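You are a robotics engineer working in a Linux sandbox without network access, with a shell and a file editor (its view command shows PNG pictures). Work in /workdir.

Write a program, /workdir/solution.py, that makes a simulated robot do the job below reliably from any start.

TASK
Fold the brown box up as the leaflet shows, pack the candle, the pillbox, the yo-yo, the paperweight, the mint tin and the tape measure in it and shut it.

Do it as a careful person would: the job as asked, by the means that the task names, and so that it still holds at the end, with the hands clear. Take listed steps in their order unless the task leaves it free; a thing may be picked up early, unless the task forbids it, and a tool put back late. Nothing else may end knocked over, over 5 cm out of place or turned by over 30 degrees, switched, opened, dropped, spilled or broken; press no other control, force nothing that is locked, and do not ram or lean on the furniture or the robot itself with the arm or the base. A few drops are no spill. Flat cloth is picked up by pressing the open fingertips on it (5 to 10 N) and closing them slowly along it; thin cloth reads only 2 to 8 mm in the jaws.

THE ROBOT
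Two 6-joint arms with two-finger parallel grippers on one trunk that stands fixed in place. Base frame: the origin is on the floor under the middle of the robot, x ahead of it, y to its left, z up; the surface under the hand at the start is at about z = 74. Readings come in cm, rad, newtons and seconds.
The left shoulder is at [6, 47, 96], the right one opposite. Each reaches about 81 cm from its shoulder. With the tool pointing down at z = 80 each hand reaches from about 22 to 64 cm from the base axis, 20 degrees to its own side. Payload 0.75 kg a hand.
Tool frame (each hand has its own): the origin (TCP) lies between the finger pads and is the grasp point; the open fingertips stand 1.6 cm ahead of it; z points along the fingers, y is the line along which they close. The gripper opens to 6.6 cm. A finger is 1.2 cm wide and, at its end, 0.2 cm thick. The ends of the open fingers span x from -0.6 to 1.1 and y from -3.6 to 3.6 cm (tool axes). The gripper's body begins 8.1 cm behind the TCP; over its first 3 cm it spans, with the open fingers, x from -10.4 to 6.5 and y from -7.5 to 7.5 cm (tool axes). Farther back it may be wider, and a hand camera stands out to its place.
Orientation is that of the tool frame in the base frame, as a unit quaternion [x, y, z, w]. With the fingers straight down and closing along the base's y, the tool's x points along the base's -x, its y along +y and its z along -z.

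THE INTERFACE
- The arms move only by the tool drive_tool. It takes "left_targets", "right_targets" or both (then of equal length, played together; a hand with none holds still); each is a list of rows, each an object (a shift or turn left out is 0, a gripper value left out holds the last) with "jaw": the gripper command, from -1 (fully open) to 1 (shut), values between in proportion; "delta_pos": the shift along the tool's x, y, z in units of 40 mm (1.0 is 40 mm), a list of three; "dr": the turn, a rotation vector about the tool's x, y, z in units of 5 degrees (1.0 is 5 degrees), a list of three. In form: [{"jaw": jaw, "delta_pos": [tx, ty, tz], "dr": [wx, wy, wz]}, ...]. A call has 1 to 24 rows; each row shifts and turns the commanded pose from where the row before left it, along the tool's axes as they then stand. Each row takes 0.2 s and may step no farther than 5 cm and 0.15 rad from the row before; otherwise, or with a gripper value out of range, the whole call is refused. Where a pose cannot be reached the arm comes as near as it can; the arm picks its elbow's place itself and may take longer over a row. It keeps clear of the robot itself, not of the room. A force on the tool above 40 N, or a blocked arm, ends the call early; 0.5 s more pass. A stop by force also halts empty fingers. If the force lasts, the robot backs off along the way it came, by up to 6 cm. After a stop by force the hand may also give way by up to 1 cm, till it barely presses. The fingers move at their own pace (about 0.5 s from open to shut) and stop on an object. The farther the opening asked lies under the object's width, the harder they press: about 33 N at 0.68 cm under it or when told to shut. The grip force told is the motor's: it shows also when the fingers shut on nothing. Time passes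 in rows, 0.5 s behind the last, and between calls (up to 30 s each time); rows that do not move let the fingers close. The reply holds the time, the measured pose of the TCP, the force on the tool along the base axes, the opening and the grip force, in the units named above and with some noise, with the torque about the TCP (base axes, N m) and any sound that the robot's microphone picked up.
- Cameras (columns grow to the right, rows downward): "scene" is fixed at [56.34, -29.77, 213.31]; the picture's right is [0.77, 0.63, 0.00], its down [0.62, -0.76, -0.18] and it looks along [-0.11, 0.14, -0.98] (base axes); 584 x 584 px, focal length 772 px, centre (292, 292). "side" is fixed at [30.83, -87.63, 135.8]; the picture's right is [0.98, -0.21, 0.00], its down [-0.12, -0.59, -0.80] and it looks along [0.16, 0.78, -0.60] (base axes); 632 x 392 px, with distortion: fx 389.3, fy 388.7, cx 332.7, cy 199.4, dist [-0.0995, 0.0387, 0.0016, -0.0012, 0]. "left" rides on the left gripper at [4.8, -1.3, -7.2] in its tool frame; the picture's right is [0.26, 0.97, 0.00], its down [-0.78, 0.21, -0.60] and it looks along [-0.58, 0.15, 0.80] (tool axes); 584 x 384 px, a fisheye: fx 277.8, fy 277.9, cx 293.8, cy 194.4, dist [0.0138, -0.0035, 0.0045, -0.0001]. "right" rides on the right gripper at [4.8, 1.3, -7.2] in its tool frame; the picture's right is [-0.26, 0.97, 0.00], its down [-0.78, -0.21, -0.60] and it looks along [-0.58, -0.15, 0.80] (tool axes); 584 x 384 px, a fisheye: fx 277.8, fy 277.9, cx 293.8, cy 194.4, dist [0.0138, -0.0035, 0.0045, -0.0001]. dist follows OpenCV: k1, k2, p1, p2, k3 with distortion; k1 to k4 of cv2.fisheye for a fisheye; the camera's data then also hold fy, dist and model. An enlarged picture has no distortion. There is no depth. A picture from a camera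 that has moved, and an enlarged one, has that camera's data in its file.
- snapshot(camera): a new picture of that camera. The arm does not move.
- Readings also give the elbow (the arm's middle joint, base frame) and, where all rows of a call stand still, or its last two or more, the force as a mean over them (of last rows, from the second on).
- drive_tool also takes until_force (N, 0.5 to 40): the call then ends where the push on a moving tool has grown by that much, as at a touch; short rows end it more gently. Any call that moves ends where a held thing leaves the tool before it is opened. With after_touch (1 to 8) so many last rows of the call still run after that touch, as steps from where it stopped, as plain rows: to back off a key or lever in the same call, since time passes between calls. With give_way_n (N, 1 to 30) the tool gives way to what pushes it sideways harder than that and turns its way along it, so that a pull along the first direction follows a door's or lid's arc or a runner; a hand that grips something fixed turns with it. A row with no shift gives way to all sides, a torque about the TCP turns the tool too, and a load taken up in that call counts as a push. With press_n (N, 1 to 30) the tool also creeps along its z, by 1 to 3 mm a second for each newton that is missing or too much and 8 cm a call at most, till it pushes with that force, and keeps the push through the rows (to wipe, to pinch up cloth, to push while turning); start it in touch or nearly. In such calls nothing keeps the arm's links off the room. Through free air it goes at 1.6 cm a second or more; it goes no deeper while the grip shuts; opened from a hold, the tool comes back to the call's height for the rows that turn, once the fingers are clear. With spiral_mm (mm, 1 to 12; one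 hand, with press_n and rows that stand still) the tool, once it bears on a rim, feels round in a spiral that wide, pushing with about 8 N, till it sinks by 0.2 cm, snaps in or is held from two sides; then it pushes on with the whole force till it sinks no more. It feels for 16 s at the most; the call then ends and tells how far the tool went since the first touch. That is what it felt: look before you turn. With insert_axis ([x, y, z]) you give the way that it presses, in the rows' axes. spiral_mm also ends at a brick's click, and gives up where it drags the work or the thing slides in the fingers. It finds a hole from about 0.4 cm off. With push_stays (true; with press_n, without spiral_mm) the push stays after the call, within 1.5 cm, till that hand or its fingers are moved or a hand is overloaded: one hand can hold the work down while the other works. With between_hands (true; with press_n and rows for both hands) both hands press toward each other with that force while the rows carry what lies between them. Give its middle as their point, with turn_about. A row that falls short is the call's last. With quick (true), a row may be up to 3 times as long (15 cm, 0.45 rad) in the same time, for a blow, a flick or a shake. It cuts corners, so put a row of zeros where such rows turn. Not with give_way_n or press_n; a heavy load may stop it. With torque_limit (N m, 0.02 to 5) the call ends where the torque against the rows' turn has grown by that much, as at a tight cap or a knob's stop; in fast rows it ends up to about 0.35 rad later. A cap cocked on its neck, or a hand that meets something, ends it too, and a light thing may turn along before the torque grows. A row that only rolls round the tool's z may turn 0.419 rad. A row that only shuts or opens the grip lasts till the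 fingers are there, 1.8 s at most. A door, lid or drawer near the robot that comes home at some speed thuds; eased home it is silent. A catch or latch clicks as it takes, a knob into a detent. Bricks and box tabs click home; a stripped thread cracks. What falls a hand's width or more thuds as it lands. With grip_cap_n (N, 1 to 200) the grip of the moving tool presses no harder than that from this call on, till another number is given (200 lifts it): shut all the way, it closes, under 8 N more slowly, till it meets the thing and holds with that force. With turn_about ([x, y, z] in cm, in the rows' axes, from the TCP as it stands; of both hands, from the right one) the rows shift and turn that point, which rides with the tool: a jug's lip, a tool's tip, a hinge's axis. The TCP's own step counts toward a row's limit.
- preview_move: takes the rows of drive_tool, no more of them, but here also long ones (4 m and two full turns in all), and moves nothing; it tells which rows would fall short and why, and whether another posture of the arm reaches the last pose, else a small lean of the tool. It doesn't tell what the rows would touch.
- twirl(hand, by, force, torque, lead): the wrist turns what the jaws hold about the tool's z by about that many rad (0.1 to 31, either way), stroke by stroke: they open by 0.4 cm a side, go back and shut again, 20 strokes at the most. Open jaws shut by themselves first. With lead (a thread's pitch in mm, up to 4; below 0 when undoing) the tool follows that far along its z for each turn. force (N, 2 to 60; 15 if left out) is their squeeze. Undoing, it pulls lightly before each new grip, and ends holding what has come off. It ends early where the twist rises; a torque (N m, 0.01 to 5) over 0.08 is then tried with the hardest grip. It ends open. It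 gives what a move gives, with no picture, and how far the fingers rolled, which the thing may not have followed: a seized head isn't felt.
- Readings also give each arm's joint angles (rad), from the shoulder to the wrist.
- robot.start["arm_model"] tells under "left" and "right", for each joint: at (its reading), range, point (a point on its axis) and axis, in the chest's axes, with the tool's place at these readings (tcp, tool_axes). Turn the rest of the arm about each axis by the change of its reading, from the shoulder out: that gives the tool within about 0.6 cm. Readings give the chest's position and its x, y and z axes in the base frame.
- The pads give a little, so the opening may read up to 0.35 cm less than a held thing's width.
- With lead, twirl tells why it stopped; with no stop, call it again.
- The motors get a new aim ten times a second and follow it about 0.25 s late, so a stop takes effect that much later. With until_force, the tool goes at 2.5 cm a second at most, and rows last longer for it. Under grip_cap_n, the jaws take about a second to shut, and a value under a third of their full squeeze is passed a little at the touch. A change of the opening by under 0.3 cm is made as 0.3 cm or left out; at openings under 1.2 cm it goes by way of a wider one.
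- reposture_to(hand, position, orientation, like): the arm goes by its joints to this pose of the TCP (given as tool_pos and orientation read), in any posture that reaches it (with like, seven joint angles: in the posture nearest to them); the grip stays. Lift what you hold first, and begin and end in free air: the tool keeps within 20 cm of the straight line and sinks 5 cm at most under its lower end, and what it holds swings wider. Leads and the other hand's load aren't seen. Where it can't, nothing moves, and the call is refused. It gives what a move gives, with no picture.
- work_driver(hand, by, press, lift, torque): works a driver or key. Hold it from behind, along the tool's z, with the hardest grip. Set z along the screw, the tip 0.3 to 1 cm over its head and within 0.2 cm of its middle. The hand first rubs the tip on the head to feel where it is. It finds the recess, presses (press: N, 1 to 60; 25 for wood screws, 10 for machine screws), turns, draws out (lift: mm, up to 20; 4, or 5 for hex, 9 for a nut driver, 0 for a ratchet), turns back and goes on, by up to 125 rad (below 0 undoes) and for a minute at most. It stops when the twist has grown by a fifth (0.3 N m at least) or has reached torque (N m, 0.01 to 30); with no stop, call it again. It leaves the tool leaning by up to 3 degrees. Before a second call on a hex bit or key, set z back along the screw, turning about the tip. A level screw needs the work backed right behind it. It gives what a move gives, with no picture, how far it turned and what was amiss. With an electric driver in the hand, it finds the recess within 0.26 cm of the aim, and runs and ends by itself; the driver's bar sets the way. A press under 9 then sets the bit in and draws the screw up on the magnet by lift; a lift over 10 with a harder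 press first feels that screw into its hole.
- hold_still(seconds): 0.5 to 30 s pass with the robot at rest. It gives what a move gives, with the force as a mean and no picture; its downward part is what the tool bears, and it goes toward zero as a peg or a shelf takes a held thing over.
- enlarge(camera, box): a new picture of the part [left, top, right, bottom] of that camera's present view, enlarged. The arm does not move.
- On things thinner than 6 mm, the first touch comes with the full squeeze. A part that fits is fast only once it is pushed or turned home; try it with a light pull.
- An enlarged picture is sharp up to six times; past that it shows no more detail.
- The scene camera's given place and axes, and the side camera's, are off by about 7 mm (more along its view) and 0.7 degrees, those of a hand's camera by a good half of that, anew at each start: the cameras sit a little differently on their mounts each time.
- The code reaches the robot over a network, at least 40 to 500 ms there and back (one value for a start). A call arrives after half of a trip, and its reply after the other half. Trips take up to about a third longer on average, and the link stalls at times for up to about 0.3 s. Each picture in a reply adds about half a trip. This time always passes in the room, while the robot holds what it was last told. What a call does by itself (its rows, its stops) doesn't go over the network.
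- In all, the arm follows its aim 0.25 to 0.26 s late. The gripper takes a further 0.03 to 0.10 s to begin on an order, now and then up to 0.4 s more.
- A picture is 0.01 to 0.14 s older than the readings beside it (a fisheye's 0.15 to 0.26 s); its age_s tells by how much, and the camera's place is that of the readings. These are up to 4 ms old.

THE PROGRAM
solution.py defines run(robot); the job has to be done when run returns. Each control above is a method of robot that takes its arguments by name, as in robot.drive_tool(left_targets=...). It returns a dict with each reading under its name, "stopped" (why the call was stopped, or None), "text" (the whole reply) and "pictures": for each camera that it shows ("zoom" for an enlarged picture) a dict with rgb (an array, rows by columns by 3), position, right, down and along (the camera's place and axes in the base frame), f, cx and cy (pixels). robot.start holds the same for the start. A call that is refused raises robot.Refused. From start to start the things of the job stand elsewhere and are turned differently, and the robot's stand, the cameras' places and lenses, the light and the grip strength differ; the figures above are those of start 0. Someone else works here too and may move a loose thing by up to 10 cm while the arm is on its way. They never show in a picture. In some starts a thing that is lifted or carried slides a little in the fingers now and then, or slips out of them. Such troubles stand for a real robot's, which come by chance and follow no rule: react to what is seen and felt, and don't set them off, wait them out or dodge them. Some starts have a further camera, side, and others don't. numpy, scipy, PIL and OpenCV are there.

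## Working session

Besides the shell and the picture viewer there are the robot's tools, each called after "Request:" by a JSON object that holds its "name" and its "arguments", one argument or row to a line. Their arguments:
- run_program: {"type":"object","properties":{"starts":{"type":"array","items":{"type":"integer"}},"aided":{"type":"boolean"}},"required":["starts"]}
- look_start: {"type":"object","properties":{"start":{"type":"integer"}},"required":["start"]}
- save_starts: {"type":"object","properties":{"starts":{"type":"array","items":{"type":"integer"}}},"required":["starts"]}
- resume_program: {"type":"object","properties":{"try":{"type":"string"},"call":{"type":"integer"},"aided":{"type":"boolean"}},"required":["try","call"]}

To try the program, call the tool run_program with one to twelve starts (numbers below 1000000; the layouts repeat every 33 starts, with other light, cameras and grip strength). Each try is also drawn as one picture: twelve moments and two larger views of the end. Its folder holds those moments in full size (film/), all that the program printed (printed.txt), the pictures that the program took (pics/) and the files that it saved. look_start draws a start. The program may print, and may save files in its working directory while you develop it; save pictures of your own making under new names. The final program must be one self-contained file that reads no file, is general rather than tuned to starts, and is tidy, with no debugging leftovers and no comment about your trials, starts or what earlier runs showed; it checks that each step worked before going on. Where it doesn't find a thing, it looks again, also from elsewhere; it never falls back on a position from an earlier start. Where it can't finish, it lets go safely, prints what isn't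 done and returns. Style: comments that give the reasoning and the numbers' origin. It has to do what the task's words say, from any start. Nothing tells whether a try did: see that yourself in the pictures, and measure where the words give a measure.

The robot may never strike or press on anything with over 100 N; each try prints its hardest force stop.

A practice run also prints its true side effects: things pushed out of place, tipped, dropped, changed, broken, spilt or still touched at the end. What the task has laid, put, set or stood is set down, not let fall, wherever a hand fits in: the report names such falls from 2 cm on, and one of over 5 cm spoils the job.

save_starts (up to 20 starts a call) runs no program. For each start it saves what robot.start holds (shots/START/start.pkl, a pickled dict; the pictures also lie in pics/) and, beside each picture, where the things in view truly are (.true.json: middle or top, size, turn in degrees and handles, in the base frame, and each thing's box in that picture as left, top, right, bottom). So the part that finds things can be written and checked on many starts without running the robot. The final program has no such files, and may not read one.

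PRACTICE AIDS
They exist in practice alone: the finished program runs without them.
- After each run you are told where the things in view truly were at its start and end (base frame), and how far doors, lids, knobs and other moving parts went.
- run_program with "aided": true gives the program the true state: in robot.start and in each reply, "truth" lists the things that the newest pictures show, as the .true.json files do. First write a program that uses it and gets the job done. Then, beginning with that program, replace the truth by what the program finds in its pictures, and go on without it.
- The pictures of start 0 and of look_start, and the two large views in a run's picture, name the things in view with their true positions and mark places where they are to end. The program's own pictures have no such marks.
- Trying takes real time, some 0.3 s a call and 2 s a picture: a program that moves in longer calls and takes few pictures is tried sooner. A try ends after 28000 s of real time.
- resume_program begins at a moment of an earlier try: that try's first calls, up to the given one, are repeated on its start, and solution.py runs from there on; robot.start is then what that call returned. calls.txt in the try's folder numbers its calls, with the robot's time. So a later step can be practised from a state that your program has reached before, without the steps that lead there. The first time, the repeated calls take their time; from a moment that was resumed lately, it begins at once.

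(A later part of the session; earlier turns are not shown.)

```bash
cd /workdir && cat s/b_arms.py
```

```text
# -------------------------------------------------------------------------------------------------- motion

class Snag(Exception):
    """A move ended early; the step backs off, looks and tries again."""


class Unfinished(Exception):
    """A step cannot be done."""


class Rig:
    """The robot, its newest readings and its two arms."""

    def __init__(self, robot):
        self.robot, self.reply, self.clicks = robot, robot.start, 0
        self.right, self.left = Arm(self, "right"), Arm(self, "left")
        self.arms = (self.right, self.left)

    def call(self, control, **arguments):
        self.reply = {**self.reply, **getattr(self.robot, control)(**arguments)}      # pictures come without readings
        for line in re.findall(r"heard:.*", self.reply["text"]):
            self.clicks += line.count("click")
        return self.reply

    def picture(self, camera, room, part=None):
        if part is None:
            picture = self.call("snapshot", camera=camera)["pictures"][camera]
        else:
            picture = self.call("enlarge", camera=camera, box=[int(k) for k in part])["pictures"]["zoom"]
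        return Camera(picture, self.bodies(), room)

    def bodies(self):
        return np.concatenate([arm.body() for arm in self.arms])


class Arm:
    """Moves a hand to true poses: it allows for the joints' zero errors, their friction and the wanted push."""

    def __init__(self, rig, hand):
        self.rig, self.hand = rig, hand
        self.zero = np.zeros(6)         # true joint angles less their readings
        self.mount = np.zeros(6)        # error of the hand camera's given place and axes
        self.way = np.zeros(6)          # side of its dead band that each joint stands on, -1 to 1
        self.trim = np.zeros(3)         # shift of the aim that the last goal turned out to need
        self.push = np.zeros(3)         # force to exert, base axes
        self.opening, self.cap, self.cap_sent = WIDE, 200, 200
        self.sent = self.command()      # the commanded pose, from which rows count
        self.goal, self.aimed = self.pose(), self.joints()
        self.in_step = True             # whether `sent` is known to be what the robot holds
        self.loaded = False             # whether it carries a thing

    def read(self, name):
        return self.rig.reply[f"{self.hand}_{name}"]

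    def reading(self):
        return Pose(vec(*self.read("tool_pos")), Rotation.from_quat(self.read("orientation")).as_matrix())

    def joints(self):
        return vec(*self.read("joint angles"))[[0, 1, 3, 4, 5, 6]]      # the third reading is no real joint

    def pose(self):
        """The true pose; the tool reading adds the digits that the rounded joint readings lack."""
        q = self.joints()
        return forward(self.hand, q + self.zero).shifted(self.reading().p - forward(self.hand, q).p)

    def command(self):
        """The commanded pose, as the readings betray it: the hand hangs below it, 0.13 cm less for each newton."""
        here = self.reading()
        q = inverse(self.hand, here.p, here.R)
        return forward(self.hand, q - sag_of(self.hand, q)).shifted(-0.13 * self.read("ft_force")[2] * UP)

    def body(self):
        return body_of(self.hand, self.joints() + self.zero, self.read("width"))

    def is_up(self):
        return self.pose().tips[2] > TABLE + 8

    def sweep(self, pose):
        """Balls that cover the arm on its way to `pose`."""
        return np.concatenate([body_of(self.hand, q) for q in np.linspace(self.joints(), self.solve(pose), 5)])

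    def solve(self, pose):
        q = inverse(self.hand, pose.p, pose.R)
        if np.isnan(q).any():
            raise Snag(f"a pose is out of the {self.hand} arm's reach")
        return q

    def aim(self, pose):
        """The pose to command so that the hand comes to `pose` and pushes as asked."""
        q = self.solve(pose.shifted(self.trim))
        self.way = np.clip(self.way + (q - self.aimed) / 0.0012, -1, 1)
        p, _, points, axes = linkage(self.hand, q)
        give = SOFTNESS * (np.cross(axes, p - points) @ self.push) / 100
        # While pressing, the shoulder's dead band must stay taken up toward the push, or the push is lost.
        self.way[1] = np.clip(self.way[1] + give[1] / 0.003, -1, 1)
        sag = sag_of(self.hand, q)
        friction = (DEAD_BAND + DEAD_BAND_PER_SAG * abs(sag)) * self.way
        self.goal, self.aimed = pose.opened(None), q
        return forward(self.hand, np.clip(q - self.zero - sag + friction + give, *(JOINT_RANGE + (0.01, -0.01)).T))

    def stations_to(self, pose, last, quick):
        """The commanded poses, a row apart, that lead from the command `last` to `pose`."""
        aim = self.aim(pose)
        if pose.opening is not None:
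            self.opening = pose.opening
        shift, twist = aim.p - last.p, rotation_vector(last.R.T @ aim.R)
        count = int(max(np.linalg.norm(shift) / 4.8, np.linalg.norm(twist) / 0.148) / (3 if quick else 1)) + 1
        return [Pose(last.p + shift * k, last.R @ spin(twist * k), self.opening)
                for k in np.arange(1, count + 1) / count]

    def follow(self, poses, quick=False):
        """Pass through the poses, about one to a row."""
        poses, broken_off = list(poses), None
        for pose in poses:
            self.solve(pose.shifted(self.trim))
        while poses:
            stations, owners = [], []
            while poses and len(stations) < 20:
                more = self.stations_to(poses[0], stations[-1] if stations else self.sent, quick)
                stations += more
                owners += [poses.pop(0)] * len(more)
            for first in range(0, len(stations), 24):
                row = self.send(stations[first:first + 24], quick)
                if row is not None:
                    # A pose gets only one more try: a flap that barely touches the pads can stop every call.
                    poses = [pose for pose in owners[first + row:] if pose is not broken_off] + poses
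                    broken_off, self.aimed = owners[first + row], self.joints() + self.zero
                    break

    def send(self, stations, quick):
        """Drive through the stations. Returns the one to go on from if a harmless stop broke the call off."""
        rows = [{"jaw": float(np.clip(1 - 2 * b.opening / WIDE, -1, 1)), "delta_pos": list((b.p - a.p) @ a.R / 4),
                 "dr": list(np.degrees(rotation_vector(a.R.T @ b.R)) / 5)}
                for a, b in zip([self.sent] + stations, stations)]
        options = {"quick": True} if quick else {}
        if self.cap != self.cap_sent:
            options["grip_cap_n"] = self.cap_sent = self.cap
        reply = self.rig.call("drive_tool", **{f"{self.hand}_targets": rows}, **options)
        short = re.search(r"out of reach.*", reply["text"])       # a row that falls short is the call's last
        trouble = reply["stopped"] or (short and short[0])
        where = re.search(r"row (\d+)", trouble or "")
        row = min(int(where[1]) if where else len(rows), len(rows)) - 1
        self.sent = stations[row]
        if not trouble:
            return None
        self.opening = self.sent.opening
        if not reply["stopped"]:
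            self.in_step = False
            raise Snag(f"the {self.hand} hand fell short")
        # Any stop sets the command of both hands to where they stand, and so ends their pushes.
        for arm in self.rig.arms:
            arm.sent = arm.command()
        if "left the tool" in trouble and not self.loaded:
            # A flap that slides out of a pinch is part of folding it.
            for arm in self.rig.arms:
                if arm is not self and arm.push.any():
                    arm.stay()
            return row
        for arm in self.rig.arms:
            arm.stand()
        raise Snag(re.split(r"[;(]", trouble.split(": ", 1)[-1])[0].strip())

    def stand(self):
        """Take the present pose as the goal."""
        self.goal, self.aimed = self.pose(), self.joints() + self.zero
        self.push, self.trim = np.zeros(3), np.zeros(3)

    def straight(self, *stops, step=3.0, start=None):
        """Poses on straight lines through the stops."""
        poses, last = [], start or self.goal
        for stop in stops:
            shift, twist = stop.p - last.p, rotation_vector(last.R.T @ stop.R)
            count = int(max(np.linalg.norm(shift) / step, np.linalg.norm(twist) / min(0.11, step / 20))) + 1
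            poses += [Pose(last.p + shift * k, last.R @ spin(twist * k), stop.opening)
                      for k in np.arange(1, count + 1) / count]
            last = stop
        return poses

    def line(self, *stops, step=3.0):
        self.follow(self.straight(*stops, step=step))

    def travel(self, pose, height=9.0):
        """Go up till the fingertips are `height` over the table, across by the joints, and down to `pose`."""
        def lifted(k):
            return eased(self.hand, k.shifted(UP * max(0.0, TABLE + height - k.tips[2])), spare=-0.25)

        start, end = lifted(self.goal), lifted(pose)
        self.trim = self.trim / 2
        a, b = self.solve(start), self.solve(end)
        count = int(max(abs(b - a)[:3].sum() / 0.1, abs(b - a)[3:].max() / 0.3)) + 1
        across = [forward(self.hand, a + (b - a) * k / count).opened(pose.opening) for k in range(1, count + 1)]
        # Quick rows cut corners unless a still row stands in each; the last lets the arm come to rest.
        rise = self.straight(start) + [start] if np.linalg.norm(start.p - self.goal.p) > 0.3 else []
        drop = [end] + self.straight(pose, start=end) if np.linalg.norm(end.p - pose.p) > 0.3 else []
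        self.follow(rise + across + drop + [pose], quick=True)

    def stay(self, rows=1):
        self.follow([self.goal] * rows)

    def settle(self, within=0.1, tries=3):
        """Close the gap that friction leaves between goal and pose."""
        for _ in range(tries):
            gap = self.goal.p - self.pose().p
            if np.linalg.norm(gap) <= within:
                return
            self.trim = np.clip(self.trim + 0.8 * gap, -0.7, 0.7)       # a larger gap is a contact, not friction
            self.stay()

    def bear(self, reading):
        """Press down till the force reads so much; about 10 N of that is the shoulder's friction."""
        self.push = -UP * max(reading - 14, 4)
        self.stay(2)
        for _ in range(4):
            if self.pose().p[2] < self.goal.p[2] - 0.9:
                raise Snag("the fingertips found nothing to press on")
            missing = reading - self.read("ft_force")[2]
            if missing < 2.5:
                return
            self.push = self.push - UP * min(missing, 13) * 0.9
            self.stay(2)

    def ease_off(self):
        """Press less where the force nears the 40 N at which the robot stops."""
        excess = np.linalg.norm(self.read("ft_force")) - 29
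        self.push = self.push * np.clip(1 - excess / max(np.linalg.norm(self.push), 1), 0.6, 1)

    def unload(self, rise=0.0):
        """End the push before the hand moves on, or it would drag the card along."""
        if self.push.any() or rise:
            self.push = np.zeros(3)
            self.follow([self.goal.shifted(rise * UP)] * 2)

    def grip(self, opening, cap=200):
        self.opening, self.cap = opening, cap
        self.stay(2)
        return self.read("width")

    def back_off(self):
        """Let go and draw the fingers out along their own length, from wherever a move ended."""
        self.stand()
        here, self.cap = self.pose(), 200
        if here.tips[2] < TABLE + 14:
            # Opening a rolled hand jabs its lower fingertip downward, where it can stick in the card.
            up = here.shifted((0.3 + abs(here.R[2, 1])) * UP)
            up, out = up.opened(min(self.read("width") + 1.5, WIDE)), up.shifted(-3 * here.R[:, 2])
            out, clear = (eased(self.hand, out.shifted(k * UP)) for k in (0, 7))
            for stops in ([up.opened(None)] * 2, [up] * 2, [out], [clear]):
                with contextlib.suppress(Snag):     # each part of the way out is worth trying
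                    self.line(*stops)
        self.regain_step()

    def regain_step(self):
        """A row that fell short leaves the command unknown; a move by the joints sets it to the reading."""
        if not self.in_step:
            here = self.reading()
            with contextlib.suppress(self.rig.robot.Refused):       # as it is close to the other hand
                self.rig.call("reposture_to", hand=self.hand, position=list(here.p + UP),
                              orientation=list(Rotation.from_matrix(here.R).as_quat()), like=self.read("joint angles"))
                self.in_step = True
            self.sent = self.command()
            self.stand()
```

```bash
cd /workdir && cat s/i_job.py
```

```text
# ------------------------------------------------------------------------------------------------- the job

# Calibration views in the blank's frame: fingertips (x, y, z), turn about the vertical, lean toward -y and +x.
VIEWS = {"right": [(-5, 0, 17, 0, 0, 0), (-3, -5, 11, -69, 0, 0), (3, 5, 10, -34, 23, 11),
                   (1, -3, 10, 69, 17, -17), (5, 7, 11, 126, -6, 23), (-5, 7, 9, 57, -17, 11),
                   (-5, -10, 9, 11, 11, -23), (7, -5, 9, 137, 23, 0)],
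         "left": [(-3, 21, 17, 0, 0, -11), (-1, 17, 11, -57, 11, -17), (1, 11, 11, -34, 23, -29),
                  (-3, 19, 10, -126, 17, -6), (-1, 9, 11, -92, 6, -34), (-7, 15, 10, 34, -6, -23),
                  (3, 19, 10, 69, 23, -17), (5, 17, 10, -137, 29, -17)]}


def view_poses(hand):
    return [hand_at(vec(x, y, z), -UP, Y, WIDE).turned(spin(np.radians([b, -a, 0])) @ turn(UP, heading), vec(x, y, z))
            for x, y, z, heading, a, b in VIEWS[hand]]


def parking_places(hand, target):
    """Poses close to the shoulder and high over the table, from which the hand's camera looks at the target."""
    places = [shoulder(hand) + turn(UP, SIDE[hand] * heading) @ vec(out, 0, -4)
              for heading in range(-45, 76, 15) for out in (27, 33)]
    toward = [unit((target - tips) * (1, 1, 0)) for tips in places]
    return [hand_at(tips, way * sin(32) - UP * cos(32), np.cross(UP, way), WIDE) for tips, way in zip(places, toward)]


class Job:
    def __init__(self, robot):
        self.rig = Rig(robot)
        self.right, self.left = self.rig.arms
        self.arms = {arm.hand: arm for arm in self.rig.arms}
        self.whole = Camera(robot.start["pictures"]["scene"], self.rig.bodies())    # kept at its true pose
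        self.given_R = self.whole.R
        self.box = Box((42, -15, TABLE), 0)
        self.room, self.overviews, self.sightings = None, [], []
        self.steps = [Fold("far side", 78, 66, 155), Fold("near side", 78, 66, 155),
                      Ear("near", "front"), Ear("near", "back"), Ear("far", "back"), Ear("far", "front"),
                      Fold("wall top", 24, 18, 58), RaiseFront(), RollFront(),
                      Fold("far wing", 90, 82, 172), Fold("near wing", 90, 82, 172), Fold("tuck", 63, 55, 128),
                      BackEars(), RaiseBack(), Pack(), Shut()]

    # ---- seeing

    def scene(self, points=None):
        """A scene picture at the camera's true pose: all of it, or enlarged round the points."""
        camera = self.rig.picture("scene", self.room, None if points is None else self.whole.frame_round(points))
        return camera.placed(self.whole.p, self.whole.R @ self.given_R.T @ camera.R)

    def hand_view(self, arm):
        camera = self.rig.picture(arm.hand, self.room)
        given = Pose(camera.p, camera.R)
        return camera.placed(*true_camera(arm.hand, arm.joints(), given, arm.zero, arm.mount)[:2]), given

    def surround(self, spare):
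        edges = self.box.edges()[::8]
        return np.concatenate([edges + spare * k for k in (X, -X, Y, -Y)])

    def other(self, arm):
        return self.left if arm is self.right else self.right

    def park(self, arm, points, kept_free, watching=False):
        """Take a hand to where it hides none of the points and keeps out of the balls `kept_free`."""
        def cost(pose):
            q = arm.solve(pose)
            body, room = body_of(arm.hand, q), (self.room.ease if self.room else ease)(arm.hand, pose.p, pose.R)
            blocked = gap_between(arm.sweep(pose), self.other(arm).body()) < 0
            return (30 * hidden_by(body, self.whole.p, points).mean() + 5 * (room < 0) + 20 * blocked
                    + max(10 - gap_between(body, kept_free), 0) + abs(q - arm.joints())[:3].sum() / 4
                    + watching * np.linalg.norm(pose.p - self.box.origin) / 40)

        place = min(parking_places(arm.hand, points.mean(0)), key=cost)
        if np.linalg.norm(place.p - arm.goal.p) > 1:
            arm.unload()
            arm.cap = 200
            arm.travel(place, self.headroom())

    def clear_view(self, points, watching=None):
        """Take the hands up and out of the scene camera's view of these points; one may be wanted to watch."""
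        for arm in sorted(self.rig.arms, key=lambda k: k is watching):
            if arm is watching or not arm.is_up() or hidden_by(arm.body(), self.whole.p, points).any():
                self.park(arm, points, self.other(arm).body(), arm is watching)

    def travel(self, arm, pose):
        """Take a hand to `pose`; the other arm makes way unless it is at work."""
        other, sweep = self.other(arm), arm.sweep(pose)
        if other.is_up() and gap_between(sweep, other.body()) < 6:
            self.park(other, self.surround(1), sweep)
        arm.unload()
        arm.cap = 200
        arm.travel(pose, self.headroom())

    def headroom(self):
        return max(self.box.edges()[:, 2].max() - TABLE + 4, 9)

    def look(self, hinges=(), earlier=None):
        """Find the box and the angles of its creases anew; `hinges` may have changed a lot.

        Where the picture belies the shape that a step should have left, the `earlier` one is tried as well."""
        for attempt, box in enumerate([self.box, earlier or self.box] * 2):
            if not self.guarded(lambda: self.clear_view(self.surround(1 + 5 * attempt), self.right)):
                continue
            for arm in self.rig.arms:
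                arm.regain_step()
            if attempt:
                self.box = find_box(self.scene(), box, np.arange(-45, 46, 3))[0]
            fit = read_box(self.scene(self.surround(4)), self.hand_view(self.right)[0], self.box, hinges)
            # The lid may reach out of the camera's view, but the enlargement must not have cut off more than that.
            framed, in_view = (k.shows(k.project(fit.box.edges())).mean() for k in (fit.camera, self.whole))
            if fit.share > 0.6 and framed > 0.9 * max(in_view, 0.5) and self.room.support(fit.box.origin) > 0:
                self.box = fit.box
                return
        raise Unfinished("the box is not to be seen")

    def box_has_moved(self):
        """Check, past the arms, whether somebody has moved the box while they were on their way."""
        fit = place_box(self.scene(self.surround(10)), self.box)
        moved = fit.share > 0.5 and np.linalg.norm(fit.box.edges() - self.box.edges(), axis=1).mean() > 0.6
        if moved:
            self.box = fit.box
        return moved

    def glance(self):
        if self.box_has_moved():
            raise Snag("the box has moved")

    def support(self, point):
        """Height of the surface that a thing stands on there."""
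        if self.box.holds(point):
            return TABLE + CARD
        return TABLE + BOARD_TOP * (self.room.grid.look_up(self.room.off_board, point) < 0)

    def open_to_search(self, view, things):
        """The cells of a view that lie on the table, clear of the baskets and of the things that are found."""
        points = view.grid.points(TABLE + THING_TOP + 1)
        apart = [np.linalg.norm((points - thing.foot)[..., :2], axis=-1) > 2.4 for thing in things.values()]
        return np.logical_and.reduce(apart + [self.room.clearance(points) > 1, self.room.support(points) > 0])

    def find_things(self):
        """The things by name. Those that the first picture misses are sought farther, then from the hands,
        and at last as having fallen over."""
        floor = self.box.point(np.array([(x, y, 0) for x in (-10, 10) for y in (-9, 9)]))
        places = np.r_[floor[:, :2], self.room.grid.xy[self.room.off_board < 0]]
        things, views, missing = {}, [], KINDS
        for spare, arm in ((5, None), (16, None), (16, self.left), (16, self.right)):
            low, high = places.min(0) - spare, places.max(0) + spare
            region = Grid(low + 4, high - 2, 3).points(TABLE + 2).reshape(-1, 3)
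            self.clear_view(region, arm)
            views.append(TopView(self.hand_view(arm)[0] if arm else self.scene(region), low, high, TABLE + 2.6))
            for name, thing in views[-1].find(missing, self.open_to_search(views[-1], things), self.support).items():
                # From a slant the foot of a thing that is known can pass for the top of one that is missing.
                if all(np.linalg.norm(thing.foot - other.foot) > 3.5 for other in things.values()):
                    things[name] = thing
            missing = [kind for kind in KINDS if kind.name not in things]
            if not missing:
                break
        for kind in missing:
            props = np.concatenate([self.box.edges()] + [thing.rim() for thing in things.values()])
            foot = views[1].find_fallen(kind, self.open_to_search(views[1], things), self.support, props)[0].foot
            near = Grid(foot[:2] - 6, foot[:2] + 6, 2).points(TABLE + 2).reshape(-1, 3)
            self.clear_view(near)
            view = TopView(self.scene(near), foot[:2] - 7, foot[:2] + 7, TABLE + 2.6)
            thing, score = view.find_fallen(kind, self.open_to_search(view, things), self.support, props)
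            if score > 0.6:        # the things score 0.85 or more, stray edges up to 0.55
                things[kind.name] = thing
        return things

    def find_blank(self):
        """Find the blank, and from its outline the true pose of the scene camera."""
        for attempt in range(4):
            self.overviews.append(self.scene() if attempt else self.whole)
            self.box, score = find_box(self.overviews[-1], self.box, np.arange(-180, 180, 3))
            anywhere = Grid((25, -55), (60, 25), 5).points(TABLE).reshape(-1, 3)
            self.clear_view(self.surround(3) if score > 1 else anywhere)
            self.overviews.append(self.scene())
            self.box = find_box(self.overviews[-1], self.box, np.arange(-180, 180, 3))[0]
            camera = self.scene(self.surround(4))
            fit = fit_edges(camera, self.box, (16, 10, 6, 4, 3, 2, 2), box_play=(2, 3), camera_play=(1.0, 0.7))
            if fit.share > 0.7:
                self.box = fit.box
                self.whole = self.whole.placed(fit.camera.p, fit.camera.R @ camera.R.T @ self.whole.R)
                self.blank = self.box
                return
        raise Unfinished("the blank is not to be seen")

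    def map_room(self):
        self.room = Room([camera.placed(self.whole.p, self.whole.R) for camera in self.overviews], self.blank)

    def survey(self):
        """Map the table; where the arms have hidden a part of it in every picture, they make way."""
        self.map_room()
        for _ in range(2):
            if len(self.room.hidden) > 5:
                self.clear_view(self.room.hidden)
                self.overviews.append(self.scene())
                self.map_room()
        if self.room.off_board.min() > -3:
            raise Unfinished("the board with the things is not to be seen")

    def survey_anew(self):
        self.blank, self.overviews = self.box, [self.scene()]
        self.survey()

    def calibrate(self, arm):
        """Look at the blank from many sides to learn where the hand truly is."""
        views = view_poses(arm.hand)
        for k in range(2 * len(views)):
            seen = sum(sighting.hand == arm.hand for sighting in self.sightings)
            if k >= len(views) and seen >= 6:
                break
            pose = eased(arm.hand, self.world(views[k % len(views)].shifted(3 * UP * (k // len(views)))), spare=1)
            if self.room.ease(arm.hand, pose.p, pose.R) < 0:
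                continue
            self.travel(arm, pose)
            arm.settle(0.1, 1)
            camera, given = self.hand_view(arm)
            if self.box_has_moved():
                self.look()
                continue
            fit = fit_edges(camera, self.box, (40, 30, 20, 14, 9, 6, 4, 3, 3), camera_play=(1, 4))
            if fit.count >= 40 and fit.share > 0.75:
                self.sightings.append(sighting_of(arm.hand, arm.joints(), given, fit))
                self.put_right(calibrate(self.rig.arms, self.sightings, self.box.origin))
        if sum(sighting.hand == arm.hand for sighting in self.sightings) < 4:
            raise Unfinished(f"the {arm.hand} hand's camera does not find the blank")

    def put_right(self, change):
        self.sightings = [seen._replace(found=change(seen.found)) for seen in self.sightings]
        self.whole = self.whole.placed(*change(Pose(self.whole.p, self.whole.R))[:2])
        self.box, self.blank = (box.put(change(Pose(box.origin, box.R))) for box in (self.box, self.blank))

    # ---- working

    def world(self, pose):
        return self.box.world(pose)

    def way(self, need):
        return best_way(self.room, self.box, need)

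    def hover(self, arm, pose, rise=7.0, glance=True):
        """Bring a hand over a pose of the box frame."""
        self.travel(arm, eased(arm.hand, self.world(pose).shifted(rise * UP), spare=-0.25))
        if glance:
            self.glance()

    def guarded(self, work):
        """Returns whether the work ran through; if a move ends early, both hands let go and back off."""
        try:
            work()
            return True
        except Snag as snag:
            print(f"Stopped ({snag}); looking again.")
            for arm in self.rig.arms:
                self.room.caution += 1.0 * (not arm.in_step)
                arm.back_off()
            return False

    def attempt(self, work, hinges=()):
        before = self.box
        self.guarded(work)
        self.look(hinges, before)

    def needs_of(self, steps):
        edges = self.box.local(self.box.edges())
        return [need for step in steps for need in step.needs(self.box)] + [
            InView(edges[EDGE_PANEL == NAMES.index(hinge)]) for step in steps for hinge in step.hinges]

    def make_room(self, needs, later):
        for _ in range(3 * bool(needs)):
            carry = Carry(self.room, self.box)
            place = better_place(self.room, self.box, needs, later, carry)
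            if place is None:
                return
            self.attempt(lambda: carry.run(self, place))

    def work_through(self, step, later):
        self.room.caution = 0.0
        for _ in range(step.tries):
            if step.done(self):
                return
            due = step.due(self.box)
            self.make_room(self.needs_of([due]), self.needs_of(later))
            self.attempt(lambda: due.run(self), due.hinges)
        if not (step.done(self) or step.will_do(self)):
            raise Unfinished(f"{step.name} does not take")

    def prepare(self):
        self.find_blank()
        self.survey()
        self.calibrate(self.right)
        self.look()
        self.map_room()
        aside = self.room.board_aside()
        if aside:
            goal, length = aside
            self.steps.append(SlideBoard("putting the board back", self.room.board_side(), length))
            self.work_through(SlideBoard("sliding the board aside", goal, length), [])
        sides = self.steps[:2]
        # The left hand is calibrated about where it will work, over the blank's front.
        self.make_room([Need("left", {0: [hand_at(vec(-2, 14, 3), -UP, Y)]})], self.needs_of(sides))
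        self.calibrate(self.left)
        self.map_room()
        self.look()
        # The handier side goes first; once it stands, the blank is easily carried by it.
        here = place_of(self.room, self.box)
        self.steps[:2] = sorted(sides, key=lambda step: -min(here.suit(step.needs(self.box))[0], 1.5))

    def run(self):
        try:
            self.prepare()
            while self.steps:
                self.work_through(self.steps[0], self.steps[1:3])
                self.steps.pop(0)
        except (Unfinished, Snag, self.rig.robot.Refused) as trouble:
            print(f"Giving up: {trouble}. Not done: {', '.join(step.name for step in self.steps)}.")
            for arm in self.rig.arms:
                arm.back_off()


def run(robot):
    Job(robot).run()
```

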